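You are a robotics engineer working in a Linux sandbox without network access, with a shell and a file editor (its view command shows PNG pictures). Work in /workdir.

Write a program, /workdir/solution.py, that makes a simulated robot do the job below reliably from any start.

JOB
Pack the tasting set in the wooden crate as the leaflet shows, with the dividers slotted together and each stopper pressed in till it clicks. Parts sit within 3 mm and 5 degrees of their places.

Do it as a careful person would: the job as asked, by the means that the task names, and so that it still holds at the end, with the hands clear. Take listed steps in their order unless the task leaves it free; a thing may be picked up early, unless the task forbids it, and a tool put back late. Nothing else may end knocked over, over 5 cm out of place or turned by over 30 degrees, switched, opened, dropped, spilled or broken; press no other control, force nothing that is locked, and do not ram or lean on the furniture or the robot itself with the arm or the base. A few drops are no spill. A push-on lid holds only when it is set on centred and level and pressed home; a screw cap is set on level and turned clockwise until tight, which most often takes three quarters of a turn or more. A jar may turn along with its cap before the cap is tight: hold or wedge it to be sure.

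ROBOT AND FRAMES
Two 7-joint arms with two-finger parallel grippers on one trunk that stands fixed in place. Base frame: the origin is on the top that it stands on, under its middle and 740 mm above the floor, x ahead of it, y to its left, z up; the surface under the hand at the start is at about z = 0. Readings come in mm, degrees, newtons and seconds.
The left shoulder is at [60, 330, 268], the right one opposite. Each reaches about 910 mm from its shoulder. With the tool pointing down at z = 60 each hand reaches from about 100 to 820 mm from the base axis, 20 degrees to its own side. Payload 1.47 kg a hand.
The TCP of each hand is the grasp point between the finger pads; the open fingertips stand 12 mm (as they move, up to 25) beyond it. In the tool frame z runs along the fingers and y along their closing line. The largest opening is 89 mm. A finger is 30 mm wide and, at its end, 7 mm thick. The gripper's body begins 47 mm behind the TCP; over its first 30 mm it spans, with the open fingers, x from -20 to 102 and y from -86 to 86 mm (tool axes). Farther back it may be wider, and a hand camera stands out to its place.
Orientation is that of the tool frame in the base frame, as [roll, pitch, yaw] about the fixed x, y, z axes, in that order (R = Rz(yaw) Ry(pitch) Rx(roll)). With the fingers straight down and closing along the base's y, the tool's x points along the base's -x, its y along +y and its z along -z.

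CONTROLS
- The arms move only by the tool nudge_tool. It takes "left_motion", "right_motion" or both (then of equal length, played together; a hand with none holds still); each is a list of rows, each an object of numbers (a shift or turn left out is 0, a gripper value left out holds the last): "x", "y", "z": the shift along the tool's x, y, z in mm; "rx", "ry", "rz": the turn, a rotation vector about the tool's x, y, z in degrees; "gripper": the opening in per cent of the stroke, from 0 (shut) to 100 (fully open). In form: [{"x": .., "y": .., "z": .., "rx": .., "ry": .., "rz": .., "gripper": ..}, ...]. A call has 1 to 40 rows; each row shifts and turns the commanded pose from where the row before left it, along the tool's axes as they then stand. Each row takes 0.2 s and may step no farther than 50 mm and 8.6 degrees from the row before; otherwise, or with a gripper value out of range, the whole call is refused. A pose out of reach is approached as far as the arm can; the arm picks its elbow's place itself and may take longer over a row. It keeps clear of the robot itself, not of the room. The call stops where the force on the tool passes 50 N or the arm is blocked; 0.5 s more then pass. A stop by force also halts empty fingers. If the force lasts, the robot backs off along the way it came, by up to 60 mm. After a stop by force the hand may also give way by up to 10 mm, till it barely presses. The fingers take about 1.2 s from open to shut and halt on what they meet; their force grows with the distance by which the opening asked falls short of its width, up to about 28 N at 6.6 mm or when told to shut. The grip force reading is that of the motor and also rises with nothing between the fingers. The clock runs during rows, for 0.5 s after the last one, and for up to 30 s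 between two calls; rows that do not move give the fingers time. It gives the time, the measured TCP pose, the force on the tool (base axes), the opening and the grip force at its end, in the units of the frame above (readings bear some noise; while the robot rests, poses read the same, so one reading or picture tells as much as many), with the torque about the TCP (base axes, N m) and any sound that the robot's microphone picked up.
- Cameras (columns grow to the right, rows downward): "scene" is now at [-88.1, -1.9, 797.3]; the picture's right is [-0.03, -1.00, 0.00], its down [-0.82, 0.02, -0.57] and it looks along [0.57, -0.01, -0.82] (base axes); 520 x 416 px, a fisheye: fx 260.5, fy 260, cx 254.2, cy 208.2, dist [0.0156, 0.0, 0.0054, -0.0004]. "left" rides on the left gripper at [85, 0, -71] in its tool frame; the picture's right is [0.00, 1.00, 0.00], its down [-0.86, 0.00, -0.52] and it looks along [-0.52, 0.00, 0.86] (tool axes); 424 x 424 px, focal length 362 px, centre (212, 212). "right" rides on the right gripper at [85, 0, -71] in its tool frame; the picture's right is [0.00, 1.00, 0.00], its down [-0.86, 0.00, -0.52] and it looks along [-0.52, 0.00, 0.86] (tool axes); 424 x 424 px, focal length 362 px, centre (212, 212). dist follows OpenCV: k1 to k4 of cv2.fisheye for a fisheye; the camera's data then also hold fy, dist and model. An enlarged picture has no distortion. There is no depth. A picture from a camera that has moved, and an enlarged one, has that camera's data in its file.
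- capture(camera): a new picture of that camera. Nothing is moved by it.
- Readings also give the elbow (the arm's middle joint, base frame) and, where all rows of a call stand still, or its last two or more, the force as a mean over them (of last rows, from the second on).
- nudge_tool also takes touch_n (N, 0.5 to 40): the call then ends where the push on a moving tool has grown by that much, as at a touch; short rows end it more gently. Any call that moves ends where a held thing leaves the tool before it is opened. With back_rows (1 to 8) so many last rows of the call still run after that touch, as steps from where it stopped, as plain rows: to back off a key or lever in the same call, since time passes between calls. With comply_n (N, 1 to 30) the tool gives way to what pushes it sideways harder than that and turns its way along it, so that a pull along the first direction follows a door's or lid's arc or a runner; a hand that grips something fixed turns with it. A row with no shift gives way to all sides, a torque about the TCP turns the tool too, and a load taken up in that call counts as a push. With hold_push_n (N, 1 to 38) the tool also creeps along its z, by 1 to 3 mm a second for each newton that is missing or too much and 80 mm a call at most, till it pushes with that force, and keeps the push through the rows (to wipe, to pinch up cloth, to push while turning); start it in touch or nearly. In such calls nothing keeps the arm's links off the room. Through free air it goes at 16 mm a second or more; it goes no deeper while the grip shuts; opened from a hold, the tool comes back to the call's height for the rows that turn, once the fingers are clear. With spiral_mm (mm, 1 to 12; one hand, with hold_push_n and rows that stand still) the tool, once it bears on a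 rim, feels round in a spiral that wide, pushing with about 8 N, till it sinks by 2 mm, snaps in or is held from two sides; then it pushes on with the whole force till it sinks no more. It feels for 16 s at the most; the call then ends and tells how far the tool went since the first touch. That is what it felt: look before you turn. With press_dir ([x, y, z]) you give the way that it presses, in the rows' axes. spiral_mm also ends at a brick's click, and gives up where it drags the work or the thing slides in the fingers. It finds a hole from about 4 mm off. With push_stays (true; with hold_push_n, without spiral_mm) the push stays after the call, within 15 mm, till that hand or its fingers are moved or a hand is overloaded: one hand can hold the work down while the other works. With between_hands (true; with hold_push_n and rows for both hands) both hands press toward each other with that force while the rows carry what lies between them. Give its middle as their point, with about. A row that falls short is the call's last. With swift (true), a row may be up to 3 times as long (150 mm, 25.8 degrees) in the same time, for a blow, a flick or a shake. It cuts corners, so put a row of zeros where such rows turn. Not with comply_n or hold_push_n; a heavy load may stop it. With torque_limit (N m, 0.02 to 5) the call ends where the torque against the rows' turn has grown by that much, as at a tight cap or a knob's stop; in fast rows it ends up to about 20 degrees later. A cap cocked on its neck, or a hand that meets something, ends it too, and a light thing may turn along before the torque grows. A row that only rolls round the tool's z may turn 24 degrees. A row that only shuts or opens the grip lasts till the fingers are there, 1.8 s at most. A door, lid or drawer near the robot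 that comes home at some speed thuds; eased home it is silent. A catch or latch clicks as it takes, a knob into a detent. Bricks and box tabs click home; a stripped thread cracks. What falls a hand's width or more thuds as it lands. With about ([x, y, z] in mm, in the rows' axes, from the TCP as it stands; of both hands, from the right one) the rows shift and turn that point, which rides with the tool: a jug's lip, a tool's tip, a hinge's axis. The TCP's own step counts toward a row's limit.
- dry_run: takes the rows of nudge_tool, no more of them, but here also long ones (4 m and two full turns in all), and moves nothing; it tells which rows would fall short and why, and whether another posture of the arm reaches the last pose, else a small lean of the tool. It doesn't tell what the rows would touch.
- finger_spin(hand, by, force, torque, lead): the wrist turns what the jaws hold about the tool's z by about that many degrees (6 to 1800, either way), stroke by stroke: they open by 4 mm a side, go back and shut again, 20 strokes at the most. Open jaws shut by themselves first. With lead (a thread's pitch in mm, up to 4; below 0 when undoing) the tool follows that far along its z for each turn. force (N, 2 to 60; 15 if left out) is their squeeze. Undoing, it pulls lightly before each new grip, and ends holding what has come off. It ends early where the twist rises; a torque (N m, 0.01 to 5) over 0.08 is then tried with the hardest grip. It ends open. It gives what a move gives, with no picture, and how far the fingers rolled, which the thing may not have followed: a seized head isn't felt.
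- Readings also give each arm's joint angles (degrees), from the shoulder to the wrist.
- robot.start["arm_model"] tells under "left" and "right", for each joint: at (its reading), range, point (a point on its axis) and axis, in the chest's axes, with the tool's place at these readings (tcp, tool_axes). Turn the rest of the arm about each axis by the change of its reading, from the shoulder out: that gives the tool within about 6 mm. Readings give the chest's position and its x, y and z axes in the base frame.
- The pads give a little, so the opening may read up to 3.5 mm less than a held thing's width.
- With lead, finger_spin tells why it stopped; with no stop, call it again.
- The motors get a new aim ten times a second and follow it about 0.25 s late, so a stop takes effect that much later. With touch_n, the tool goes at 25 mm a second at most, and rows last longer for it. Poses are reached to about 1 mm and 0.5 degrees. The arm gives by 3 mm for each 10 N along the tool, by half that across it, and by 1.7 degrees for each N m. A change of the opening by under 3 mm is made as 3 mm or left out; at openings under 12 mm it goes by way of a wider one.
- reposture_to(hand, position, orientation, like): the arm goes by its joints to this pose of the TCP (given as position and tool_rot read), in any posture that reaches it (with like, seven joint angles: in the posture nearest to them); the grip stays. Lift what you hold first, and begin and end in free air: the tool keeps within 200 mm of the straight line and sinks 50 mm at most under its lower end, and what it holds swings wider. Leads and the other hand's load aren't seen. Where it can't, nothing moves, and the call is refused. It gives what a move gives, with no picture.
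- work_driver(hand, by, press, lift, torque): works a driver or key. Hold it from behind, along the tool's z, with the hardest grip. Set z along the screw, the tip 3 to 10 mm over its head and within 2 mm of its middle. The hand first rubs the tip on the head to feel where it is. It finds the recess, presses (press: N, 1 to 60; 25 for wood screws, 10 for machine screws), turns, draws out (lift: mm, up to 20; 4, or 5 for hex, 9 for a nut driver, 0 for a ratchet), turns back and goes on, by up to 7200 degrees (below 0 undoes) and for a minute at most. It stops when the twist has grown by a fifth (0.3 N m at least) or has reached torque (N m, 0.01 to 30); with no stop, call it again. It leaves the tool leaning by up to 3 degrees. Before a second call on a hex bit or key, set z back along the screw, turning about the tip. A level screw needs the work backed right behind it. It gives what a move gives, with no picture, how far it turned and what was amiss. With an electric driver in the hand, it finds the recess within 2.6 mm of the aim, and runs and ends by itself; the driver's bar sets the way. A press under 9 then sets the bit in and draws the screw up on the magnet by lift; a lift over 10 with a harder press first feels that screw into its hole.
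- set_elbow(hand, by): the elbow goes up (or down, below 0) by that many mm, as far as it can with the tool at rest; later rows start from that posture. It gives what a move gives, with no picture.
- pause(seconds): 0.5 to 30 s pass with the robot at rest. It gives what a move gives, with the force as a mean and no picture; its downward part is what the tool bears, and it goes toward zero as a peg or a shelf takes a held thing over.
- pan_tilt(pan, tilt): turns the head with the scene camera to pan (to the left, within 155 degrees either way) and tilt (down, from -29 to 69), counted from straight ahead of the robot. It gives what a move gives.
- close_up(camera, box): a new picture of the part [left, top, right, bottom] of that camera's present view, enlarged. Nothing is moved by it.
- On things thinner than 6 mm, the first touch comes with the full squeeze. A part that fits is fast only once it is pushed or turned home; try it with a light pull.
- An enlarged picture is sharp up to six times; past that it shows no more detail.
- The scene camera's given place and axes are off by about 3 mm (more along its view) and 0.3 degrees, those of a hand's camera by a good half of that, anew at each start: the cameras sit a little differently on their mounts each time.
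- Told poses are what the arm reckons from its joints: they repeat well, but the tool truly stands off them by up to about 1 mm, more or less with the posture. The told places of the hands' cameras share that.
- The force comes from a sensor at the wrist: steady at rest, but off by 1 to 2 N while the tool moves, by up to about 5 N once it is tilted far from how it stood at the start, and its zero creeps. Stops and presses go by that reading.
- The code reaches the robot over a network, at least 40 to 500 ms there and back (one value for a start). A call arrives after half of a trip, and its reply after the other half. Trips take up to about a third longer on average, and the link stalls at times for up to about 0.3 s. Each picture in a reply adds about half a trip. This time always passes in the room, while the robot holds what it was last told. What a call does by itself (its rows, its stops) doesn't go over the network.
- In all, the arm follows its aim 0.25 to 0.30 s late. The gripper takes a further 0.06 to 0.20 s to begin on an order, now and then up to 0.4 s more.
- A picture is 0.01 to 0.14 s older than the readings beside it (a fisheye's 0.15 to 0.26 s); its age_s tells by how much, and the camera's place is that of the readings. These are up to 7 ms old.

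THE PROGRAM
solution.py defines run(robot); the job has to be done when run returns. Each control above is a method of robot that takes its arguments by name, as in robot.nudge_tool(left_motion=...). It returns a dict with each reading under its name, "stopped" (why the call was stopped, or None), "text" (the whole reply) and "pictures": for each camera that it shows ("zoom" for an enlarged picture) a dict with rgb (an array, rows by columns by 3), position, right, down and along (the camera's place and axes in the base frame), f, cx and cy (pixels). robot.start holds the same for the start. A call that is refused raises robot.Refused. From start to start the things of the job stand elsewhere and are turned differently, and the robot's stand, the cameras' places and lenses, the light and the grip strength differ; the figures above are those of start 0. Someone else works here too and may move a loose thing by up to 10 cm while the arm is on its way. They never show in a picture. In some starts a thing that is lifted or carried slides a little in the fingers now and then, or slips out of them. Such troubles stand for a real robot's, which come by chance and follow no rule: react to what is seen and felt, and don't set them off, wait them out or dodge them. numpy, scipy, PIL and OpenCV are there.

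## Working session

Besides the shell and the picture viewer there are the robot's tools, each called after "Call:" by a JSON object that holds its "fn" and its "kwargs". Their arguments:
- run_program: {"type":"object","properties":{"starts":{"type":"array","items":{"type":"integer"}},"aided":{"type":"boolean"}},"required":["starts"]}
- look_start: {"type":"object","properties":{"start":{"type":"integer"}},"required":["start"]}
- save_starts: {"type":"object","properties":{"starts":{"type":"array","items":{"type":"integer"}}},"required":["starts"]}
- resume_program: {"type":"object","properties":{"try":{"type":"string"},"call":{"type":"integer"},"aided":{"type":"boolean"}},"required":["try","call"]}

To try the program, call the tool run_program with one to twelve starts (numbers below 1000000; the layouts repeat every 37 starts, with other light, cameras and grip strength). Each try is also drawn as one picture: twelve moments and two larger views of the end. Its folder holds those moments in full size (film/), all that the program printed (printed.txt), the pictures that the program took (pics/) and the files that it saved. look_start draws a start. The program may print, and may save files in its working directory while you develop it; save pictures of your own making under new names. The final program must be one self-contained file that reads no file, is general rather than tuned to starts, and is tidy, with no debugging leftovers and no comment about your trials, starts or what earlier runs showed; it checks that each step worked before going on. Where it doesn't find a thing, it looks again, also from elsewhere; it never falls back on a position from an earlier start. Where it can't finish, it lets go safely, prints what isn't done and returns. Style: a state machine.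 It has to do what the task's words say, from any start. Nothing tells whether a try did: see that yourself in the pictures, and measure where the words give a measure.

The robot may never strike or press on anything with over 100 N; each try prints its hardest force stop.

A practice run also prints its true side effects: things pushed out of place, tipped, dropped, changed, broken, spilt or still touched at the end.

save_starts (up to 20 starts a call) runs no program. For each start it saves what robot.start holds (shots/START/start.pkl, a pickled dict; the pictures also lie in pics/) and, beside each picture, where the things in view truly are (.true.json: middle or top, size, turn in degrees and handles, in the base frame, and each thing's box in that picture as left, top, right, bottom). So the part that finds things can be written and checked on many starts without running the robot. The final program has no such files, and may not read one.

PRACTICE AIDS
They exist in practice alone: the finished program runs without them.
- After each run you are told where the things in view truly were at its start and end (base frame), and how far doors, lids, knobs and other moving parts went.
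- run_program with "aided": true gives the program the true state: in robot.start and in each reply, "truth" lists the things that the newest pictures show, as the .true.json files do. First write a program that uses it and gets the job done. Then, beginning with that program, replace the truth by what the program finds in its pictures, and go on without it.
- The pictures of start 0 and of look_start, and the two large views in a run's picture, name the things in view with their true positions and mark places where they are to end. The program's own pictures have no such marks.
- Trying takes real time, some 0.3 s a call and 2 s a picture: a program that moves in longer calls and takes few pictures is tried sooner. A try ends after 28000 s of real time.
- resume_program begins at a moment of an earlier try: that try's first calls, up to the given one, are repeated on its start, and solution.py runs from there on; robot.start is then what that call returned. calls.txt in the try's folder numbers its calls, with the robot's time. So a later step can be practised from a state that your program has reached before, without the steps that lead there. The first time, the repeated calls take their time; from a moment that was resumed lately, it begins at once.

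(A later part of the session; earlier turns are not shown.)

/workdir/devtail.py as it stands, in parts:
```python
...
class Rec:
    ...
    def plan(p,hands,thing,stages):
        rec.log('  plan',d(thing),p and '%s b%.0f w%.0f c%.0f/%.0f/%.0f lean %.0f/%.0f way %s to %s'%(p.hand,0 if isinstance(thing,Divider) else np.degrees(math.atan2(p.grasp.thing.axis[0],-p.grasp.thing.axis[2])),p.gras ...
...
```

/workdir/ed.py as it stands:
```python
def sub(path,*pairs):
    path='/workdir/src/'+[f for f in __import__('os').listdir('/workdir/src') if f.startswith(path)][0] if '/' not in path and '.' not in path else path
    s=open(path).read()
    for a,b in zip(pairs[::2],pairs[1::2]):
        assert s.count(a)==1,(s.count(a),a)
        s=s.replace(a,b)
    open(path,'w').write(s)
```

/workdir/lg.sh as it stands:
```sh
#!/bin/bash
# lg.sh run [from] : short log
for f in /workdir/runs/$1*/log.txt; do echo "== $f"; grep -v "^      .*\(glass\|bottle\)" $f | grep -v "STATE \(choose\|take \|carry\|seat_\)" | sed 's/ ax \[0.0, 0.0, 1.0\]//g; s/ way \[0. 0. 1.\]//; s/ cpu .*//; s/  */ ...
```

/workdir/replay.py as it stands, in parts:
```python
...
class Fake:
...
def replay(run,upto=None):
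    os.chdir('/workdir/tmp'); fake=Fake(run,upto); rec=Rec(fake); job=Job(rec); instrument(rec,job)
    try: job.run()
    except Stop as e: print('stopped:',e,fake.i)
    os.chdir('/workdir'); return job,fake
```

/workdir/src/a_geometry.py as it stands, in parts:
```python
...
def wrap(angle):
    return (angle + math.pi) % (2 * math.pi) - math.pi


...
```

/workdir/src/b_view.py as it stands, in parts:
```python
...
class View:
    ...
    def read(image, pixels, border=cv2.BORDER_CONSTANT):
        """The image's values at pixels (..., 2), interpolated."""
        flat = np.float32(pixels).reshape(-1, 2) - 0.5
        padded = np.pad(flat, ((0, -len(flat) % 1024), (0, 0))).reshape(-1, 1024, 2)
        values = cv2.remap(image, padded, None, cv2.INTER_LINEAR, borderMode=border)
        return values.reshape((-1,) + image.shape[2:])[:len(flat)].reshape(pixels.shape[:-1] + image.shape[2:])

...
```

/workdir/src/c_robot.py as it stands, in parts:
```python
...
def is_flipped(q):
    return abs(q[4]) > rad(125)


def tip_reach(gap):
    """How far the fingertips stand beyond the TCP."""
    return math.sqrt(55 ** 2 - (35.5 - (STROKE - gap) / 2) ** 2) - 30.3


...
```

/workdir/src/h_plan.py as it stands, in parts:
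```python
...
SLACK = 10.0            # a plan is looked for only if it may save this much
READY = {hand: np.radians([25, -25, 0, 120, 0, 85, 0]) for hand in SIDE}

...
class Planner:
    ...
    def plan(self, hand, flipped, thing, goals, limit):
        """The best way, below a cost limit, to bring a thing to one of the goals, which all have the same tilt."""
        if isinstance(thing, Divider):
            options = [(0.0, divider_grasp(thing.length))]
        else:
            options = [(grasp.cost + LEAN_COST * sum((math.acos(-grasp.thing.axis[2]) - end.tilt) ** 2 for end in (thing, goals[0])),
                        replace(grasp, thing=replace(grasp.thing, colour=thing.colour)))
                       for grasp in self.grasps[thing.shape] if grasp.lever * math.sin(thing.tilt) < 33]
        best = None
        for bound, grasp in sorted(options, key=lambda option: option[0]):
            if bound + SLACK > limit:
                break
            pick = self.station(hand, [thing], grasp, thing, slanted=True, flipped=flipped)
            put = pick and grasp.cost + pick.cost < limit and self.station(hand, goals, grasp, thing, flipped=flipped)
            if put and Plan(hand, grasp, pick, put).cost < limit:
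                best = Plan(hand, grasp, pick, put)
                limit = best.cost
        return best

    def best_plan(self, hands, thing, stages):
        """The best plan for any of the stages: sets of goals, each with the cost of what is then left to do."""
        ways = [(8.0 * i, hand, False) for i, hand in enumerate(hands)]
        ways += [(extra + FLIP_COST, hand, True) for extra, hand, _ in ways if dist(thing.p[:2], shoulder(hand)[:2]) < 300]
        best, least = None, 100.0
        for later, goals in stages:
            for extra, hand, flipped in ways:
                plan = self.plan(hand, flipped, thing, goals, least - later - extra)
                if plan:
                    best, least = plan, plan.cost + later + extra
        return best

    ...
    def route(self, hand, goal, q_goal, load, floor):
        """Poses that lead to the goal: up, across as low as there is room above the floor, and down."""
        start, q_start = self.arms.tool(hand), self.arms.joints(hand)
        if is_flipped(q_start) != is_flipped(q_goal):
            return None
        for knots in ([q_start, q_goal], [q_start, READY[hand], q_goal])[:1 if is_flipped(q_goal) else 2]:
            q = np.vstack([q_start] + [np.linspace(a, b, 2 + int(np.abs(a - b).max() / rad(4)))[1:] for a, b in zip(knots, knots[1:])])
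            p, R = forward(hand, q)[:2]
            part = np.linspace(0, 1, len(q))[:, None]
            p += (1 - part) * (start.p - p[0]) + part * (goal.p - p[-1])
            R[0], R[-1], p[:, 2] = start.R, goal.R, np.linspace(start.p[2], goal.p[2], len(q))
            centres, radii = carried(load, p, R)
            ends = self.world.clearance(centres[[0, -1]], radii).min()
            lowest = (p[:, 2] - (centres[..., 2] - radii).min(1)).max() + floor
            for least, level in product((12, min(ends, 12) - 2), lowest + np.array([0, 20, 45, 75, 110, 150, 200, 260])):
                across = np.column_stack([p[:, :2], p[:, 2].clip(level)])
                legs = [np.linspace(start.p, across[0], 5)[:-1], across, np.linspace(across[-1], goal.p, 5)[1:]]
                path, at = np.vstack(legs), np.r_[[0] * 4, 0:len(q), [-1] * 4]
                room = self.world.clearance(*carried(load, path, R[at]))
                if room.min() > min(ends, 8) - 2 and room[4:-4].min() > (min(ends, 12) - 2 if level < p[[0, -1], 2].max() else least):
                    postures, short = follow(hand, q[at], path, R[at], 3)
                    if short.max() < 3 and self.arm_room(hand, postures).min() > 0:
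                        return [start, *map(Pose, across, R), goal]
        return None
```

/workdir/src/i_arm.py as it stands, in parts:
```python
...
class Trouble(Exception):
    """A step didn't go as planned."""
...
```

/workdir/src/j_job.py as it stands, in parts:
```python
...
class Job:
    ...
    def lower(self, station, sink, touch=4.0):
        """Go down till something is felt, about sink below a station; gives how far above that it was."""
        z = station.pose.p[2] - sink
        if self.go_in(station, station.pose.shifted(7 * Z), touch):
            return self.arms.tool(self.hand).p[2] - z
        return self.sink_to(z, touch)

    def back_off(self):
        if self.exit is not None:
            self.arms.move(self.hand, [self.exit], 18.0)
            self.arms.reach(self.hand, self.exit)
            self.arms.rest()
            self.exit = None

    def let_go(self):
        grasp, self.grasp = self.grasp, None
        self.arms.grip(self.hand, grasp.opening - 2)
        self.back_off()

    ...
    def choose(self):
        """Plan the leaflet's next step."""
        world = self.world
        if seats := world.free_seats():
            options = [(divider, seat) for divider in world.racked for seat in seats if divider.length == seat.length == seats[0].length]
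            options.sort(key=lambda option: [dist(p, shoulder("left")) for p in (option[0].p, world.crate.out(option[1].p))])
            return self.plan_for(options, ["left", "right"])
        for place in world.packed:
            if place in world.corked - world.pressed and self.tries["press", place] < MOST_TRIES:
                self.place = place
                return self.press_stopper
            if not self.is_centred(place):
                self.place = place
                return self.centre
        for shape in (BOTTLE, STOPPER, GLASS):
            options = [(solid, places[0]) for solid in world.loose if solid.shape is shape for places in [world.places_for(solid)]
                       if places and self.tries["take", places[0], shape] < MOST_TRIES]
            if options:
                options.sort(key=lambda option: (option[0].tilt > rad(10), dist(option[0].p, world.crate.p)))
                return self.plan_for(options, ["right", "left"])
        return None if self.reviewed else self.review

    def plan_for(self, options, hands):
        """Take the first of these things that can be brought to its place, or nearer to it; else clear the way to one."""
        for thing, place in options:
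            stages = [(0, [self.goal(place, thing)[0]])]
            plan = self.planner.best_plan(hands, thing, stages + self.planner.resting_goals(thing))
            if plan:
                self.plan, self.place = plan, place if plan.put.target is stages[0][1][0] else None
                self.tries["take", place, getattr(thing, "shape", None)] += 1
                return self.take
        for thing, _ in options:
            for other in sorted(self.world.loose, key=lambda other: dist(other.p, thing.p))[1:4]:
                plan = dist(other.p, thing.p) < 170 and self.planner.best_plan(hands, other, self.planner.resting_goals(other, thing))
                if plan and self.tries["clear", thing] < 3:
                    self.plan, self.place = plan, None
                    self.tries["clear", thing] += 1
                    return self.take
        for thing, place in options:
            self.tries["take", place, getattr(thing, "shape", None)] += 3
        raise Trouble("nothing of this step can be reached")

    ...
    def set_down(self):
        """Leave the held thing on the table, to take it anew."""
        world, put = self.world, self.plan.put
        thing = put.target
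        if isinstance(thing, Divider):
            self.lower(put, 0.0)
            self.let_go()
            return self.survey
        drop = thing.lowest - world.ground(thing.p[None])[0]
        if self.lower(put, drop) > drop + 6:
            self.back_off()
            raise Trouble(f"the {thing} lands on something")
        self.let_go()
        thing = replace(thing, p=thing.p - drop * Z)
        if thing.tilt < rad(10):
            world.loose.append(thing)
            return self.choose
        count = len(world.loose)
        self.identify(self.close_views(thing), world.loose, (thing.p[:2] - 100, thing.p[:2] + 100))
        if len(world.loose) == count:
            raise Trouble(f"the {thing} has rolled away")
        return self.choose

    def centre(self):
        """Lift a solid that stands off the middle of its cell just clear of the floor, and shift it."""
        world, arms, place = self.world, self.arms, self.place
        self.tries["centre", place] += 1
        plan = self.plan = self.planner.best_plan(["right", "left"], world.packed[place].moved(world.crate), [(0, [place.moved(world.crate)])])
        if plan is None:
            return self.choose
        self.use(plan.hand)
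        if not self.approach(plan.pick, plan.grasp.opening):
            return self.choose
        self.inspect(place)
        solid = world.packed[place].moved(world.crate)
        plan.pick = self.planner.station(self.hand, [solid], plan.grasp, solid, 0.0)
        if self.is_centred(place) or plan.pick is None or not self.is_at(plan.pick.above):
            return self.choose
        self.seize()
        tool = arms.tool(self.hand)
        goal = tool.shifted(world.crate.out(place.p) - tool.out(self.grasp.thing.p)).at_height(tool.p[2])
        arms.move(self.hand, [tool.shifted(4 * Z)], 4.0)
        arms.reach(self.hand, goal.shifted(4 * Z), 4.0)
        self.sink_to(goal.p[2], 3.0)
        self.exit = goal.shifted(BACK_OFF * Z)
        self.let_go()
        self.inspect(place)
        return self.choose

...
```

```bash
cd /workdir && cat src/e_solids.py; cat devtail.py replay.py build.py ed.py sm.py
```

```text
# ---------------------------------------------------------------- glasses, bottles and stoppers

class Shape:
    """A solid of revolution. Heights count from its middle; its outline runs from the foot to the top."""

    def __init__(self, name, outline, rings, spacing, stances, cork=0.0, rim=0.0):
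        self.name, self.stances = name, stances      # the middle's height and the axis's rise as it may rest
        self.rim = rim                               # the width of the rim round its mouth
        outline = np.array(outline, float)
        self.half = outline[-1, 0] / 2
        self.outline = outline - [self.half, 0]
        self.radius, self.coloured_from = outline[:, 1].max(), cork - self.half - 0.1
        closed = np.vstack([(-self.half, 0), self.outline, (self.half, 0)])
        faces = unit(np.diff(closed, axis=0) * [1, -1])[:, ::-1]     # outward normals, as (axial, radial)
        bands = [(a + (b - a) * (i + 0.5) / n, face, dist(a, b) / n) for a, b, face in zip(closed, closed[1:], faces)
                 for n in [max(1, round(dist(a, b) / spacing))] for i in range(n)]
        skin = [(*self.ring(h, r, angle), *self.ring(*face, angle), 2 * math.pi * r * width / count)
                for k, ((h, r), face, width) in enumerate(bands) for count in [max(3, round(6.3 * r / spacing))]
                for angle in 2 * math.pi * (np.arange(count) + k / 2) / count]
        self.skin = np.array(skin)                   # point, normal, area
        self.coloured = self.skin[:, 2] > self.coloured_from
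        self.flanks = np.array([(a + (b - a) * t).tolist() + [*face, dist(a, b) / n]
                                for a, b, face in zip(closed, closed[1:], faces) if face[1] > 0.5
                                for n in [max(1, round(2 * dist(a, b) / spacing))] for t in (np.arange(n) + 0.5) / n])
        self.corners = [(*closed[i], faces[i - 1], faces[i], weight) for i, weight in rings]

    @staticmethod
    def ring(height, radius, angle):
        return radius * math.cos(angle), radius * math.sin(angle), height

    def radius_at(self, height):
        return np.interp(height, *self.outline.T)

    def distance(self, height, radius):
        """Roughly how far points lie outside it."""
        side = radius - self.radius_at(height)
        for h, r in self.outline:
            side = np.minimum(side, np.hypot(radius - r, height - h))
        end = np.abs(height) - self.half
        return np.hypot(side.clip(0), end.clip(0)) + np.maximum(side, end).clip(None, 0)


UP = math.pi / 2
CORK_LENGTH = 13.0
GOOD_FIT = 0.45      # the edge score of a solid that is surely there
SEEN_FIT = 0.34      # and of one that is seen where it was expected
GLASS = Shape("glass", [(0, 18), (60, 22)], [(1, 0.6), (2, 1.5)], 10, [(30, UP), (20, rad(3.8)), (30, -UP)], rim=1.9)
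BOTTLE = Shape("bottle", [(0, 22), (56, 22), (65, 18.5), (75, 10), (90, 10), (90.5, 11.5), (95, 11.5)],
               [(1, 0.7), (7, 2.0)], 11, [(47.5, UP), (22, 0.0)], rim=3.4)
STOPPER = Shape("stopper", [(0, 7), (CORK_LENGTH, 7), (CORK_LENGTH + 0.01, 12), (22.8, 12), (24, 10.8)],
                [(3, 1.0), (4, 1.5), (5, 1.5)], 4, [(12, UP), (12, 0.0), (11, rad(21)), (12, -UP)], CORK_LENGTH)


def frames(axes):
    """Rotation matrices whose z axes are these."""
    x = unit(np.cross(axes, [0.61, 0.79, 0.03]))
    return np.stack([x, np.cross(axes, x), axes], -1)


@dataclass(eq=False)
class Solid:
    shape: Shape
    colour: str
    p: np.ndarray        # its middle
    axis: np.ndarray     # from its foot to its top
    fit: float = 0.0     # how well it lay on the edges in the pictures

    def __str__(self):
        return self.shape.name if self.shape is STOPPER else f"{self.colour} {self.shape.name}"

    def moved(self, pose):
        return replace(self, p=pose.out(self.p), axis=pose.R @ self.axis)

    def along(self, height):
        return self.p + np.multiply.outer(height, self.axis)

    def skin(self):
        return Pose(self.p, frames(self.axis)).out(self.shape.skin[:, :3])

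    def frames(self, reference):
        """The frames in which it looks the same; the first has its y axis level, or along the reference."""
        side = unit(np.cross(Z, self.axis)) if abs(self.axis[2]) < 0.9 else unit(reference - (reference @ self.axis) * self.axis)
        return np.column_stack([np.cross(side, self.axis), side, self.axis]) @ about_z(np.radians(np.arange(0, 360, 15)))

    def distance(self, points):
        height = (points - self.p) @ self.axis
        return self.shape.distance(height, np.linalg.norm(points - self.along(height), axis=-1))

    @property
    def tilt(self):
        return math.acos(np.clip(self.axis[2], -1, 1))

    @property
    def lowest(self):
        h, r = self.shape.outline.T
        return float((self.p[2] + h * self.axis[2] - r * math.sin(self.tilt)).min())

    def silhouette(self, view, grow=0.0):
        """Its outline's filling, as a picture."""
        image = np.zeros(view.free.shape, np.uint8)
        frame, around = Pose(self.p, frames(self.axis)), heading(np.linspace(0, 2 * math.pi, 20))
        rings = [view.project(frame.out((r + grow) * around + h * (1 + grow / self.shape.half) * Z))
                 for h, r in self.shape.outline]
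        if view.pose.into(self.p)[2] > 50:
            for pair in zip(rings, rings[1:]):
                cv2.fillConvexPoly(image, cv2.convexHull(np.vstack(pair).clip(-3000, 3000).astype(np.int32)), 1)
        return image > 0


def hidden_below(ground, p):
    """For solids with their middles at these places: the height below which the crate hides them."""
    return np.where(ground(p) == FLOOR, RIM, -10.0)


def facing_skin(view, shape, p, axes, floor):
    """For a batch of poses: pixels of the skin, and how much of the silhouette each one stands for."""
    R = frames(axes)
    towards = unit(view.pose.p - p)[:, None] @ R
    points = shape.skin[:, :3] @ R.swapaxes(-1, -2) + p[:, None]
    areas = shape.skin[:, 6] * dot(shape.skin[:, 3:6], towards).clip(0) * (points[..., 2] > np.reshape(floor, (-1, 1)))
    for step in (3, 8, 14) if shape is STOPPER else ():
        x, y, z = np.moveaxis(shape.skin[:, :3] + step * towards, -1, 0)
        areas *= (np.abs(z) > shape.half) | (np.hypot(x, y) > shape.radius_at(z) - 0.1)
    return view.project(points), areas


def outline_edges(eye, shape, p, axes, whole_rim=False):
    """For a batch of poses: points, outward normals and lengths of the edges that show from the eye."""
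    offset = eye - p
    height = dot(offset, axes)[:, None]
    near = unit(offset - height * axes + 1e-6)
    away = dot(offset, near)[:, None]
    side = np.cross(axes, near)

    def place(h, radial, cos, sin):
        return h[..., None] * axes[:, None] + radial[..., None] * (cos[..., None] * near[:, None] + sin[..., None] * side[:, None])
    parts = []
    h, r, axial, radial, length = shape.flanks.T
    cos = (r - (height - h) * axial / radial) / np.maximum(away, 1e-6)
    length = length * ramp(np.abs(cos), 1, 0.8) * (away / np.hypot(away, height)) ** (4 if shape is GLASS else 2)
    length = length * (h > shape.coloured_from)
    cos = cos.clip(-1, 1)
    for sin in (np.sqrt(1 - cos ** 2), -np.sqrt(1 - cos ** 2)):
        parts.append((place(h, r, cos, sin), place(axial, radial, cos, sin), length))
    angle = np.linspace(0, 2 * math.pi, 24, endpoint=False)[None]
    cos, sin = np.cos(angle), np.sin(angle)
    for h, r, below, above, weight in shape.corners:
        front = [ramp((axial * (height - h) + radial * (away * cos - r)) / np.hypot(away, height), -0.05, 0.05)
                 for axial, radial in (below, above)]
        point = place(np.array(h), np.array(r), cos, sin)
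        normal = unit(np.cross(place(np.array(0.0), np.array(1.0), -sin, cos), offset[:, None] - point))
        normal *= np.sign(dot(normal, place(*np.array(below + above), cos, sin)))[..., None]
        parts.append((point, normal, weight * r * 0.26 * np.abs(front[0] - front[1])))
        if shape.rim and h > 0:
            outward = normal * np.sign(dot(normal, place(np.array(0.0), np.array(1.0), cos, sin)))[..., None]
            steep = weight * r * 0.26 * ramp(height / np.hypot(away, height), *((0.35, 0.7) if whole_rim else (0.75, 0.95)))
            parts.append((point, outward, steep * front[0] * front[1]))
            if whole_rim:
                parts.append((place(np.array(h), np.array(r - shape.rim), cos, sin), -outward, 0.6 * steep * np.ones_like(cos)))
    points, normals, lengths = (np.concatenate(part, 1) for part in zip(*parts))
    return points + p[:, None], normals, lengths


def edge_score(views, solid, p, axes, mm, floor, plain):
    """How well outlines at these poses lie on edges, above the floor; close views count most.

    Edges of the solid's colour tell what it is. Plain edges of any colour, which make up that part of the score, tell
    more exactly where it is: glass is clear at its edges, and it glints.
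    """
    total = weight = 1e-6
    for view in views:
        points, normals, lengths = outline_edges(view.pose.p, solid.shape, p, axes, floor > 0)
        blur, reach = reach_for(view, solid.p, mm)
        lengths = lengths * (points[..., 2] > floor) / max(view.pixel_size(solid.p), 0.3)
        step = view.steps(view.colour(blur), points, normals, reach)
        total = total + (lengths * (plain * strength(step) + (1 - plain) * soft(step @ TINTS[solid.colour], 0.15))).sum(1)
        weight = weight + lengths[0] @ (0.2 + 0.8 * view.sees(points[0]))
    return total / weight


def area_score(views, images, shape, p, axes, ground):
    """The sum of the images (a channel for colour, one for cork) over the silhouettes, in square mm."""
    total, floor = 0, hidden_below(ground, p)
    for view, image in zip(views, images):
        pixels, areas = facing_skin(view, shape, p, axes, floor)
        values = view.read(image, pixels)
        values = np.where(shape.coloured, values[..., 0], values[..., 1])
        clear = 1 if shape is STOPPER else 1.5 * areas / shape.skin[:, 6]      # glass seen at a slant shows no colour
        total = total + (areas * np.where(values < 0, clear * values, values)).sum(1)
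    return total


def showing(view, solid, floor=-10.0):
    """The part of its silhouette that is in view, and the part of that which has its colour."""
    pixels, areas = facing_skin(view, solid.shape, solid.p[None], solid.axis[None], floor)
    areas = areas * solid.shape.coloured
    seen = areas * view.read(view.free, pixels)
    return seen.sum() / max(areas.sum(), 1e-6), (seen * view.read(view.mask(solid.colour), pixels)).sum() / max(seen.sum(), 1e-6)


def fit_solid(views, solid, shift, swing, sizes=(2.0, 0.7), floor=-10.0, pivot=None, samples=20):
    """Fit a solid to its edges. It may shift by about each row of shift and swing by about each row of swing."""
    views = [view for view in views if showing(view, solid, floor)[0] > 0.25]
    shift, swing = np.reshape(shift, (-1, 3)), np.reshape(swing, (-1, 3))
    pivot = solid.p if pivot is None else pivot

    def poses(rows):
        R = turn(rows[:, len(shift):] @ swing)
        return pivot + R @ (solid.p - pivot) + rows[:, :len(shift)] @ shift, R @ solid.axis
    if not views:
        return solid, 0.0
    row = np.zeros(len(shift) + len(swing))
    for k, mm in enumerate(sizes):
        def score(rows):
            return edge_score(views, solid, *poses(rows), mm, floor, 0.85 if mm < 1.6 else 0.5) - 0.004 * (rows ** 2).sum(1)
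        row, _ = maximise(score, row, np.full(len(row), 0.4 ** k), 4 + len(row) // 2, (20 if k else samples) + 8 * len(row))
    p, axis = poses(row[None])
    coloured, plain = (edge_score(views, solid, p, axis, sizes[-1], floor, part)[0] for part in (0.4, 0.85))
    on_wood = floor > 0 or solid.colour == "orange"      # there, colour tells little
    return replace(solid, p=p[0], axis=axis[0]), float(max(coloured, on_wood * (plain - 0.12)))


def settle(views, solid, ground, spread=3.0):
    """Fit a solid that rests on something. One that stands is set squarely on the ground, unless it plainly leans."""
    square, square_value, floor = None, -1.0, hidden_below(ground, solid.p)
    if abs(solid.axis[2]) > math.cos(rad(7)):
        square, _ = fit_solid(views, solid, spread * np.eye(3)[:2], [], (2.0,), floor)
        square = replace(square, p=np.append(square.p[:2], ground(square.p[None])[0] + solid.shape.half),
                         axis=np.sign(solid.axis[2]) * Z)
        square, square_value = fit_solid(views, square, 1.5 * np.eye(3)[:2], [], (1.2, 0.7), floor)
        feet = square.p + 0.8 * solid.shape.radius * heading(np.arange(8) * math.pi / 4)
        if np.ptp(ground(feet)) < 1 and square_value > GOOD_FIT:
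            return square, square_value
    free, value = fit_solid(views, solid, spread * np.diag([1, 1, 0.7]), rad(7) * frames(solid.axis).T[:2], floor=floor)
    return (square, square_value) if square_value > 0.87 * value else (free, value)


def track(views, solid, ground):
    """Fit a solid that rests as before, but may have shifted and turned a little."""
    swing = [rad(6) * Z] if abs(solid.axis[2]) < 0.99 else []
    return fit_solid(views, solid, 3 * np.eye(3)[:2], swing, (3.0, 1.5, 0.7), hidden_below(ground, solid.p))


def resting(rows, stance, ground):
    """Middles and axes for rows of x, y and yaw."""
    height, rise = stance
    return (np.column_stack([rows[:, :2], ground(rows, rise == UP) + height]),
            math.cos(rise) * heading(rows[:, 2]) + math.sin(rise) * Z)


class Finder:
    """Finds solids one by one, each time the one that explains most of the coloured pixels still left."""

    def __init__(self, views, ground, region):
        self.views, self.ground, self.region = views, ground, region
        self.left = [view.free.copy() for view in views]
        self.known = []

    def explain(self, solid, margin=1.5):
        self.known.append(solid)
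        for view, left in zip(self.views, self.left):
            left[solid.silhouette(view, margin)] = 0

    def evidence(self, colour):
        images = []
        for view, left in zip(self.views, self.left):
            own = view.mask(colour)
            other = sum(view.mask(name) for name in COLOURS if name != colour) + 0.6 * view.mask("yellow")
            other = other.clip(0, 1) * (colour in COLOURS)
            cork = (view.mask("cork") - 0.35) * (1 - own) - own if colour == "brown" else own
            images.append(left[..., None] * np.dstack([own - 0.7 * (1 - own) * (1 - other), cork]))
        return images

    def seeds(self, images, shape):
        """The places where most views agree on the colour."""
        step = shape.radius / 4
        low, high = self.region
        grid = np.stack(np.meshgrid(np.arange(low[0], high[0], step), np.arange(low[1], high[1], step), [0.0]), -1)[:, :, 0]
        grid[..., 2] = self.ground(grid.reshape(-1, 3)).reshape(grid.shape[:2]) + shape.radius + 2
        doubt = 0.15 if shape is STOPPER else 0.7
        votes = sum(view.at(image, grid)[..., 0].clip(-doubt) for view, image in zip(self.views, images))
        votes = cv2.GaussianBlur(votes, (0, 0), 2)
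        peaks = (votes == cv2.dilate(votes, np.ones((9, 9)))) & (votes > 0.1)
        return grid[peaks][np.argsort(-votes[peaks])]

    def guesses(self, views, images, shape, colour, seed):
        """The best pose of each stance near a seed, with its score."""
        found = []
        for stance in shape.stances:
            def score(rows):
                return area_score(views, images, shape, *resting(rows, stance, self.ground), self.ground)
            lying = abs(stance[1]) < UP
            starts = np.array([(*seed[:2], yaw) for yaw in np.arange(16 if lying else 1) * math.pi / 8])
            start = starts[score(starts).argmax()]
            for flip in (0, math.pi) if lying else (0,):
                row, value = maximise(score, start + [0, 0, flip], [0.3 * shape.half] * 2 + [0.25], 5, 30)
                p, axis = resting(row[None], stance, self.ground)
                if all(other.distance(p)[0] > 0.5 * shape.radius for other in self.known):
                    found.append((value, Solid(shape, colour, p[0], axis[0])))
        return found

    def next(self, shapes, colour):
        """The best solid of these shapes and this colour, if there is one."""
        evidence = self.evidence(colour)
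        for seed in self.seeds(evidence, shapes[0])[:4]:
            near = seed + 30 * heading(np.arange(4) * UP)
            chosen = [i for i, view in enumerate(self.views) if view.sees(near).any() or view.sees(seed[None]).any()]
            views, images = [self.views[i] for i in chosen], [evidence[i] for i in chosen]
            options = [option for shape in shapes for option in self.guesses(views, images, shape, colour, seed)]
            options.sort(key=lambda option: -option[0])
            top, fits = options[0][0] if options else 0.0, []
            for area, guess in options[:4]:
                if area > 0.6 * max(top, guess.shape.radius ** 2):
                    solid, solid.fit = settle(views, guess, self.ground)
                    area = area_score(views, images, solid.shape, solid.p[None], solid.axis[None], self.ground)[0]
                    doubt = (solid.shape is GLASS) * (0.25 if solid.axis[2] < -0.5 else 0.1)    # it fits inside a bottle
                    fits.append((solid.fit + area / top - doubt, solid))
            if fits:
                return max(fits, key=lambda fit: fit[0])[1]
        return None
import pickle, time, traceback
np.set_printoptions(precision=1,suppress=True,linewidth=200)
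class Rec:
    def __init__(s,robot):
        s.r=robot; s.start=robot.start; s.Refused=robot.Refused; s.calls=[]; s.truth=None; s.clock=0; s.f=open('log.txt','w'); s.wall=0
        s.first=s.strip(robot.start,True)
    def strip(s,r,keep=False):
        r=dict(r)
        if r.get('pictures') and not keep: r['pictures']={k:{a:b for a,b in v.items() if a!='rgb'} for k,v in r['pictures'].items()}
        return r
    def log(s,*a): print('%d/%.0f'%(len(s.calls),s.clock),*a,file=s.f,flush=True)
    def __getattr__(s,name):
        def call(**kw):
            try: r=getattr(s.r,name)(**kw)
            except s.Refused as e:
                s.calls.append((name,kw,str(e))); s.log('REFUSED',name,e); raise
            s.calls.append((name,kw,s.strip(r))); s.clock=r.get('clock',s.clock)
            if r.get('truth'): s.truth=r['truth']
            if name=='dry_run' and 'every row is in reach' not in r['text']: s.log('  DRY',r['text'][:300].replace('\n',' '))
            if name=='reposture_to': s.log('  REPOSTURE',kw['hand'])
            if 'heard' in r.get('text',''): s.log('  ',[l for l in r['text'].split('\n') if 'heard' in l])
            return r
        return call
LAST=[0]
def instrument(rec,job):
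    G=globals()
    def near(x):
        name=str(x).replace('glass','shot glass')
        p=x.p+(22.5*Z if isinstance(x,Divider) else 0)
        c=[t for t in rec.truth or [] if t['name']==name]
        if not c: return ''
        t=min(c,key=lambda t:dist(t['centre'],p)); return 'err %s tilt %s'%(p-t['centre'],t.get('tilt'))
    def d(x): return '%s %s'%(x,x.p)+(' yaw %.1f'%np.degrees(x.pose.yaw) if isinstance(x,Divider) else ' ax %s'%np.round(x.axis,2).tolist())
    def hook(owner,name,after):
        f=owner[name] if isinstance(owner,dict) else getattr(owner,name); f=getattr(f,'orig',f)
        def g(*a,**k):
            r=f(*a,**k); after(r,*a,**k); return r
        g.__name__=name; g.orig=f
        if isinstance(owner,dict): owner[name]=g
        else: setattr(owner,name,g)
    def state(name):
        f=getattr(job,name)
        def g():
            rec.log('STATE',name,'cpu %.0f'%time.process_time())
            if OPT.get('stop')==name: return None
            if name=='recover' and job.troubles>OPT.get('most',4): return None
            try: return f()
            except Trouble as e: rec.log('TROUBLE',name,e); raise
        g.__name__=name; setattr(job,name,g)
    for n in 'begin survey take_stock find_rack choose take carry seat_divider seat_solid seat_stopper set_down centre tamp_divider press_stopper review recover'.split():
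        if hasattr(job,n): state(n)
    import sys
    caller=lambda: sys._getframe(3).f_code.co_name
    hook(G,'fit_crate',lambda r,*a,**k: (r[1]<0.4 or caller()!='sight_crate' or any(dist(t['centre'][:2],r[0].p[:2])>1.3 for t in rec.truth or [] if 'crate' in t['name'])) and rec.log('  crate',caller(),r[0].p[:2],'%.1f q%.2f'%(np.degrees(r[0].yaw),r[1]),[np.array(t['centre'][:2]) for t in rec.truth or [] if 'crate' in t['name']]))
    hook(G,'find_mat',lambda r,*a,**k: rec.log('  mat',r[0].p[:2],'q%.2f'%r[1]))
    DV=[]; hook(G,'fit_divider',lambda r,*a,**k: DV.append(round(r[1],2)))
    hook(job,'find_again',lambda r,x: isinstance(x,Divider) and rec.log('  div',d(r),'q',DV[-2:],near(r)))
    hook(G,'find_dividers',lambda r,*a,**k: rec.log('  rack',[d(x) for x in r]))
    hook(G,'fit_solid',lambda r,v,x,*a,**k: not LAST.__setitem__(0,r[1]) and caller() not in ('settle','sight_packed') and caller()!='sight_grasp' and sys._getframe(3).f_code.co_name!='take_stock' and rec.log('  fit',caller(),d(r[0]),'moved',r[0].p-x.p,'%.0fdeg q%.2f'%(np.degrees(math.acos(min(1,r[0].axis@x.axis))),r[1]),near(r[0])))
    hook(job,'identify',lambda r,v,sure,*a: rec.log('  identify',len(v),'views; unseen',[(s.name,c) for s,c in job.world.unseen()],*['\n      %s q%.2f %s'%(d(x),x.fit,near(x)) for x in job.world.loose if x not in sure]))
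    def plan(p,hands,thing,stages):
        rec.log('  plan',d(thing),p and '%s b%.0f w%.0f c%.0f/%.0f/%.0f lean %.0f/%.0f way %s to %s'%(p.hand,0 if isinstance(thing,Divider) else np.degrees(math.atan2(p.grasp.thing.axis[0],-p.grasp.thing.axis[2])),p.grasp.width,p.grasp.cost,p.pick.cost,p.put.cost,*[np.degrees(np.arccos(-x.pose.R[2,2].clip(-1,1))) for x in (p.pick,p.put)],p.pick.way,d(p.put.target)))
    hook(job.planner,'best_plan',plan)
    hook(job.planner,'route',lambda r,h,g,*a: r is None and rec.log('  NO ROUTE',job.arms.tool(h).p,g.p))
    def trav(r,pose,q=None,*a,**k):
        h=job.hand; q=posture(h,pose.p,pose.R)[0] if q is None else q; e=np.degrees(job.arms.joints(h)-q)
        if not r: rec.log('  NO WAY',pose.p)
        elif dist(forward(h,q)[2][3],job.arms.readings[h+'_elbow'])>70 or abs(e[6])>60: rec.log('  drift',h,e.round(),np.degrees(q).round())
    hook(job,'try_travel',trav)
    hook(job,'lower',lambda r,*a,**k: rec.log('  lower %.1f'%r,'xy',(job.arms.tool(job.hand).p-a[0].pose.p)[:2],'F',job.arms.readings[job.hand+'_wrist_force']))
    hook(job.arms,'shift',lambda r,h,s: s and caller() in ('seat','press_stopper') and rec.log('  shift',s[0],job.arms.tool(h).p,'F',job.arms.force(h)))
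    hook(job,'sink_to',lambda r,*a: caller()=='seat' and rec.log('  sink %.1f'%r))
    def inhand(r,v):
        if job.grasp:
            x=job.grasp.thing.moved(job.arms.tool(job.hand)); ch=dist(job.grasp.thing.p,job.plan.grasp.thing.p)
            c=[t for t in rec.truth or [] if t['name']==str(x).replace('glass','shot glass')]; p=x.p+(22.5*Z if isinstance(x,Divider) else 0)
            e=min([dist(t['centre'],p) for t in c]+[99])
            if ch>2.5 or 2.5<e<25: rec.log('  HELD',d(x),'changed %.1f'%ch,near(x),'gap',job.arms.gap(job.hand))
    hook(job,'sight_grasp',inhand)
    hook(job.arms,'grip',lambda r,h,g: g==0 and rec.log('  gap',job.arms.gap(h)))
    hook(job,'sight_packed',lambda r,v,p: rec.log('  offset',p,(r.p-p.p)[:2],'q%.2f'%LAST[0],near(r.moved(job.world.crate))) if r else rec.log('  UNSEEN',p,len(v),'views q%.2f'%LAST[0]))
def run(robot):
    rec=Rec(robot); job=Job(rec); instrument(rec,job)
    try: job.run()
    except Exception: traceback.print_exc(); rec.log(traceback.format_exc())
    finally:
        if not OPT.get('replay'): pickle.dump((rec.first,rec.calls),open('calls.pkl','wb'))
        print('calls',len(rec.calls),'clock',rec.clock,'cpu %.0f'%time.process_time())
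"replay(run, upto): runs the present src against a recorded try; stops (raising Stop) at call number upto or where the calls diverge"
import sys,os,glob,pickle; sys.path.insert(0,'/workdir')
exec(open('/workdir/dev.py').read())
OPT=dict(replay=1); exec(open('/workdir/devtail.py').read())
class Stop(BaseException): pass
class Fake:
    class Refused(Exception): pass
    def __init__(s,run,upto=None):
        s.dir=glob.glob('/workdir/runs/%s*'%run)[0]; s.start,s.calls=pickle.load(open(s.dir+'/calls.pkl','rb')); s.i=0; s.upto=upto
        s.files=sorted((f for f in glob.glob(s.dir+'/pics/*.png') if not os.path.basename(f).startswith('000')),key=lambda f:int(os.path.basename(f).split('_')[0]))
        s.pic={}; k=0
        for i,(n,kw,r) in enumerate(s.calls):
            if isinstance(r,dict) and r.get('pictures'):
                for c in r['pictures']:
                    if k<len(s.files): s.pic[i,c]=s.files[k]
                    k+=1
    def reply(s,i):
        r=dict(s.calls[i][2])
        if r.get('pictures'): r['pictures']={c:dict(v,rgb=np.array(Image.open(s.pic[i,c]).convert('RGB'))) for c,v in r['pictures'].items()}
        return r
    def __getattr__(s,name):
        def call(**kw):
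            if s.i==s.upto or s.i>=len(s.calls): raise Stop('end')
            n,k,r=s.calls[s.i]
            if n!=name: raise Stop('diverged at %d: %s was %s'%(s.i,name,n))
            s.i+=1
            if isinstance(r,str): raise s.Refused(r)
            return s.reply(s.i-1)
        return call
def replay(run,upto=None):
    os.chdir('/workdir/tmp'); fake=Fake(run,upto); rec=Rec(fake); job=Job(rec); instrument(rec,job)
    try: job.run()
    except Stop as e: print('stopped:',e,fake.i)
    os.chdir('/workdir'); return job,fake
"build.py [final] [KEY=VALUE ...]"
import sys,glob
s=''.join(open(f).read().rstrip('\n')+'\n' for f in sorted(glob.glob('/workdir/src/*.py')))
import re
s=re.sub(r'\n+(# -{60,})',r'\n\n\n\1',s)
if 'final' not in sys.argv:
    s+='\n\nOPT=dict(%s)\n'%','.join(a for a in sys.argv[1:] if '=' in a)+open('/workdir/devtail.py').read()
open('/workdir/solution.py','w').write(s); compile(s,'solution.py','exec'); print(len(s.splitlines()),'lines')
def sub(path,*pairs):
    path='/workdir/src/'+[f for f in __import__('os').listdir('/workdir/src') if f.startswith(path)][0] if '/' not in path and '.' not in path else path
    s=open(path).read()
    for a,b in zip(pairs[::2],pairs[1::2]):
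        assert s.count(a)==1,(s.count(a),a)
        s=s.replace(a,b)
    open(path,'w').write(s)
"sm.py run: summary of each start: troubles, final offsets"
import sys,glob,pickle,re,numpy as np
for d in sorted(glob.glob('/workdir/runs/%s*'%sys.argv[1]),key=lambda d:int(d.split('start')[1])):
    L=open(d+'/log.txt').read().split('\n'); print('==',d[14:],L[-2][:40], {k:sum(('STATE '+k+' ') in l for l in L) for k in('survey','take','carry','centre','set_down','press_stopper')})
    last=None
    for l in L:
        m=re.search(r'lower ([-\d.]+)',l)
        if re.search('TROUBLE|UNSEEN|REFUSED|HELD|Traceback|Error|NO WAY|heard: (?!snap)|plan .* None$',l) or (m and float(m.group(1))>12.5):
            t=re.sub(r' +',' ',l).replace(' ax [0.0, 0.0, 1.0]','')[:int(sys.argv[2]) if len(sys.argv)>2 else 130]
            if t.split(' ',1)[1]!=last: print('  ',t)
            last=t.split(' ',1)[1]
```

```bash
cd /workdir && cat > tmp/e10.py <<'EOF'
from ed import sub
sub('c','''def tip_reach(gap):''','''def written_like(q, other):
    """Of the two sets of shoulder angles that give a posture, the one nearer to another posture's."""
    twin = np.r_[wrap(q[0] + math.pi), -q[1], wrap(q[2] + math.pi), q[3:]]
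    return min(q, twin, key=lambda angles: np.abs(angles - other).sum())


def tip_reach(gap):''')
sub('h','''        for knots in ([q_start, q_goal], [q_start, READY[hand], q_goal])[:1 if is_flipped(q_goal) else 2]:
            q = np.vstack([q_start] + [np.linspace''','''        for knots in ([q_goal], [READY[hand], q_goal])[:1 if is_flipped(q_goal) else 2]:
            knots.insert(0, written_like(q_start, knots[0]))
            q = np.vstack(knots[:1] + [np.linspace''',
'''        ways = [(8.0 * i, hand, False) for i, hand in enumerate(hands)]
''','''        ways = [(extra, hand, False) for hand, extra in (DIVIDER_HANDS if isinstance(thing, Divider) else SOLID_HANDS).items()]
''',
'def best_plan(self, hands, thing, stages):','def best_plan(self, thing, stages):',
'''READY = {''','''DIVIDER_HANDS, SOLID_HANDS = {"left": 0.0, "right": 16.0}, {"right": 0.0, "left": 8.0}     # what the use of each costs
READY = {''',
'''if grasp.lever * math.sin(thing.tilt) < 33]''','''
                       if grasp.lever * max(math.sin(end.tilt) for end in (thing, goals[0])) < 27]''',
'''for grasp in self.grasps[thing.shape] \n''','''for grasp in self.grasps[thing.shape]\n''')
sub('j','self.plan_for(options, ["left", "right"])','self.plan_for(options)',
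'self.plan_for(options, ["right", "left"])','self.plan_for(options)',
'def plan_for(self, options, hands):','def plan_for(self, options):',
'best_plan(hands, thing,','best_plan(thing,','best_plan(hands, other,','best_plan(other,',
'best_plan(["right", "left"], ','best_plan(',
'''        if self.lower(put, drop) > drop + 6:
            self.back_off()
            raise Trouble(f"the {thing} lands on something")
        self.let_go()
''','''        early = self.lower(put, drop) > drop + 6
        self.tries["land"] = self.tries["land"] + 1 if early else 0
        if self.tries["land"] % 2:
            self.planner.failed[self.hand].append(put.pose)
            raise Trouble(f"the {thing} lands on something")
        self.let_go()
        if early:       # at a second spot too: it has turned in the fingers
            return self.survey
''')
sub('/workdir/devtail.py','def plan(p,hands,thing,stages):','def plan(p,thing,stages):')
EOF
python3 tmp/e10.py && python3 build.py most=8 && grep -n "grasp.lever" -B3 src/h_plan.py | head -20; for s in 9 10 13; do grep -n "NO ROUTE" runs/026_start$s/log.txt | head -2; done
```

```text
2352 lines
167-            options = [(grasp.cost + LEAN_COST * sum((math.acos(-grasp.thing.axis[2]) - end.tilt) ** 2 for end in (thing, goals[0])),
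168-                        replace(grasp, thing=replace(grasp.thing, colour=thing.colour)))
169-                       for grasp in self.grasps[thing.shape]
170:                       if grasp.lever * max(math.sin(end.tilt) for end in (thing, goals[0])) < 27]
127:424/734   NO ROUTE [ 551.6 -270.6  102.8] [ 518.2 -517.   104.9]
128:424/734   NO ROUTE [ 551.6 -270.6  102.8] [ 518.2 -517.   104.9]
86:257/454   NO ROUTE [275.4 340.  126.7] [ 150. -760.  350.]
87:257/454   NO ROUTE [275.4 340.  126.7] [ 150. -760.  350.]
76:258/444   NO ROUTE [274.6 338.3 127.2] [315.9  79.4 181.8]
77:258/444   NO ROUTE [274.6 338.3 127.2] [315.9  79.4 181.8]
```

```bash
cd /workdir && W=200 ./lg.sh 026_start9 108 26; cat > tmp/t5.py <<'EOF'
exec(open('/workdir/replay.py').read())
for run,call in (('026_start10',257),('026_start13',258),('026_start9',424)):
    fake=Fake(run); r=fake.calls[call-1][2]
    i=call-1
    while not (isinstance(r,dict) and 'right_position' in r): i-=1; r=fake.calls[i][2]
    print(run,r['right_position'],r['right_tool_rot'],r['right_joint angles'],r['left_position'],r['left_joint angles'])
EOF
python3 tmp/t5.py
```

```text
== /workdir/runs/026_start9/log.txt
534/897 offset blue bottle [ 0.6 -0.4] q0.53 err [-3.2 -0.3 -0.5] tilt 0
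537/904 lower 12.9 xy [-0. 0.2] F [0.4, -0.7, 0.3]
548/914 offset blue bottle [-0.2 -0.4] q0.52 err [-3.2 0.5 -0.5] tilt 0
553/925 lower 1.5 xy [0.1 0.7] F [1.1, -0.7, 1.0]
558/932 STATE press_stopper
563/936 offset blue bottle [-0.4 4.5] q0.52 err [ 1.4 0.9 -0.5] tilt 0
564/939 gap 0.0
569/948 lower 1.9 xy [0.2 0.6] F [0.7, -0.6, 0.5]
570/949 shift [ 0. -0.1 -2.5] [427.4 166.6 147.8] F [ 1. -0.8 3.9]
571/950 shift [ 0.1 -0.2 -2.5] [427.7 166.8 147.7] F [-0.2 -1.4 6.7]
572/951 shift [-0.3 -0.4 -2.5] [427.6 167.4 147.8] F [ 0. -2.2 9.5]
573/952 shift [-0.2 -0.6 -2.5] [427.6 167.2 147.6] F [-0.2 -1.6 13.1]
574/954 shift [-0.3 -0.4 -2.5] [427.7 167.4 147.5] F [-0.5 -1.9 15.8]
575/955 shift [-0.4 -0.5 -2.5] [427.6 167.4 147.4] F [-0.2 -1.9 19.4]
576/956 ['heard: snap']
576/956 shift [-0.3 -0.5 -2.5] [427. 167.2 146.5] F [-0.6 -3.2 21.4]
577/958 shift [0.3 0.5 2.5] [427.3 166.1 147.7] F [ 0.6 -0.4 0.2]
583/964 offset blue bottle [-1. 4.3] q0.56 err [ 0.5 0.6 -0.5] tilt 0
583/964 STATE centre
583/964 plan blue bottle [427.5 166.6 62.5] right b0 w23 c0/0/0 lean 0/0 to blue bottle [423.2 165.6 62.5]
589/969 offset blue bottle [-1. 4.3] q0.48 err [ 0.4 0.6 -0.5] tilt 0
591/976 gap 23.2
601/987 offset blue bottle [-0.2 0. ] q0.51 err [ 1.2 0.9 -0.5] tilt 0
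601/987 plan stopper [245. -23.6 22.5] ax [-0.01, -0.01, 1.0] right b0 w24 c0/1/0 lean 1/0 to stopper [367. 166.2 120. ]
608/995 fit track stopper [245.2 -23.4 22.5] ax [-0.01, -0.01, 1.0] moved [0.2 0.2 0. ] 0deg q0.19 
609/995 fit track stopper [245.6 -23.7 22.5] ax [-0.01, -0.01, 1.0] moved [ 0.6 -0.1 0. ] 0deg q0.22 
026_start10 [275.4, 340.0, 126.7] [179.9, 0.0, 89.9] [-92.8, -63.3, 140.5, 43.9, 35.0, 81.1, -29.1] [-130.3, 750.1, 329.7] [-109.3, -3.8, -4.8, 104.4, -0.5, 79.0, 96.2]
026_start13 [274.6, 338.3, 127.2] [-179.8, 0.1, 90.1] [-96.1, -60.4, 151.2, 45.4, 25.5, 78.9, -26.7] [-130.0, 750.2, 330.0] [-108.8, -3.5, -5.2, 104.1, -0.6, 79.4, 95.9]
026_start9 [551.6, -270.6, 102.8] [-179.8, 12.3, 5.2] [3.0, 22.4, 4.1, 107.3, -1.2, 62.6, 2.4] [-130.3, 750.1, 330.0] [-111.4, -3.4, -2.8, 103.9, -0.2, 79.6, 95.6]
```

```bash
cd /workdir && python3 sm.py 026_start9 170; sed -n 122,132p runs/026_start9/log.txt | cut -c1-200; tail -4 runs/026_start9/log.txt | cut -c1-200; ls runs/026_start9 runs/026_start8
```

```text
== 026_start9 1614/2330   REPOSTURE right {'survey': 2, 'take': 20, 'carry': 63, 'centre': 6, 'set_down': 8, 'press_stopper': 2}
   309/554 lower 40.9 xy [0.3 0. ] F [0.1, -0.5, 0.3]
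   427/738 NO WAY [ 518.2 -517. 104.9]
   513/876 lower 12.9 xy [-0.3 1.1] F [0.6, -0.7, 0.4]
   525/890 lower 13.2 xy [0.3 0.5] F [0.4, -0.7, 0.4]
   537/904 lower 12.9 xy [-0. 0.2] F [0.4, -0.7, 0.3]
   609/995 TROUBLE take the stopper isn't seen where it was
   733/1179 lower 13.8 xy [0.4 0.4] F [0.8, -0.2, 0.5]
   748/1198 lower 13.8 xy [-0.2 0.4] F [0.8, -0.2, 0.6]
   762/1214 lower 13.6 xy [ 0.6 -0.6] F [0.4, -0.4, 0.7]
   775/1230 lower 13.6 xy [ 0.4 -0.3] F [0.5, -0.6, 0.4]
   789/1247 lower 13.6 xy [0.2 0.3] F [0.4, -0.4, 0.4]
   803/1264 lower 13.7 xy [-0.2 0.1] F [0.5, -0.4, 0.2]
   805/1267 TROUBLE seat_stopper the stopper doesn't go in
408/708   plan blue bottle [ 566.9 -270.2   21.6] ax [1.0, 0.08, 0.05] right b75 w44 c4/4/25 lean 12/75 way [0. 0. 1.] to blue bottle [ 515.  -505.    48.5] ax [0.0, 0.0, 1.0]
408/708 STATE take cpu 36
415/720   fit track blue bottle [ 566.7 -269.8   21.6] ax [0.99, 0.09, 0.05] moved [-0.2  0.3  0. ] 0deg q0.58 err [-0.3  0.2 -0.4] tilt 90
419/729   gap 42.8
424/734 STATE carry cpu 36
424/734   NO ROUTE [ 551.6 -270.6  102.8] [ 518.2 -517.   104.9]
424/734   NO ROUTE [ 551.6 -270.6  102.8] [ 518.2 -517.   104.9]
427/738   REPOSTURE right
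427/738   NO ROUTE [ 552.  -270.6  290. ] [ 518.2 -517.   104.9]
427/738   NO ROUTE [ 552.  -270.6  290. ] [ 518.2 -517.   104.9]
427/738   NO WAY [ 518.2 -517.   104.9]
1598/2300 TROUBLE seat_stopper the stopper doesn't go in
1598/2300 STATE recover cpu 81
1606/2315   lower -0.0 xy [ 1.  -0.2] F [1.4, 0.6, 1.1]
1614/2330   REPOSTURE right
runs/026_start8:
calls.pkl
calls.txt
film
film.png
log.txt
pics
printed.txt
solution.py

runs/026_start9:
calls.pkl
calls.txt
film
film.png
log.txt
pics
printed.txt
solution.py
```

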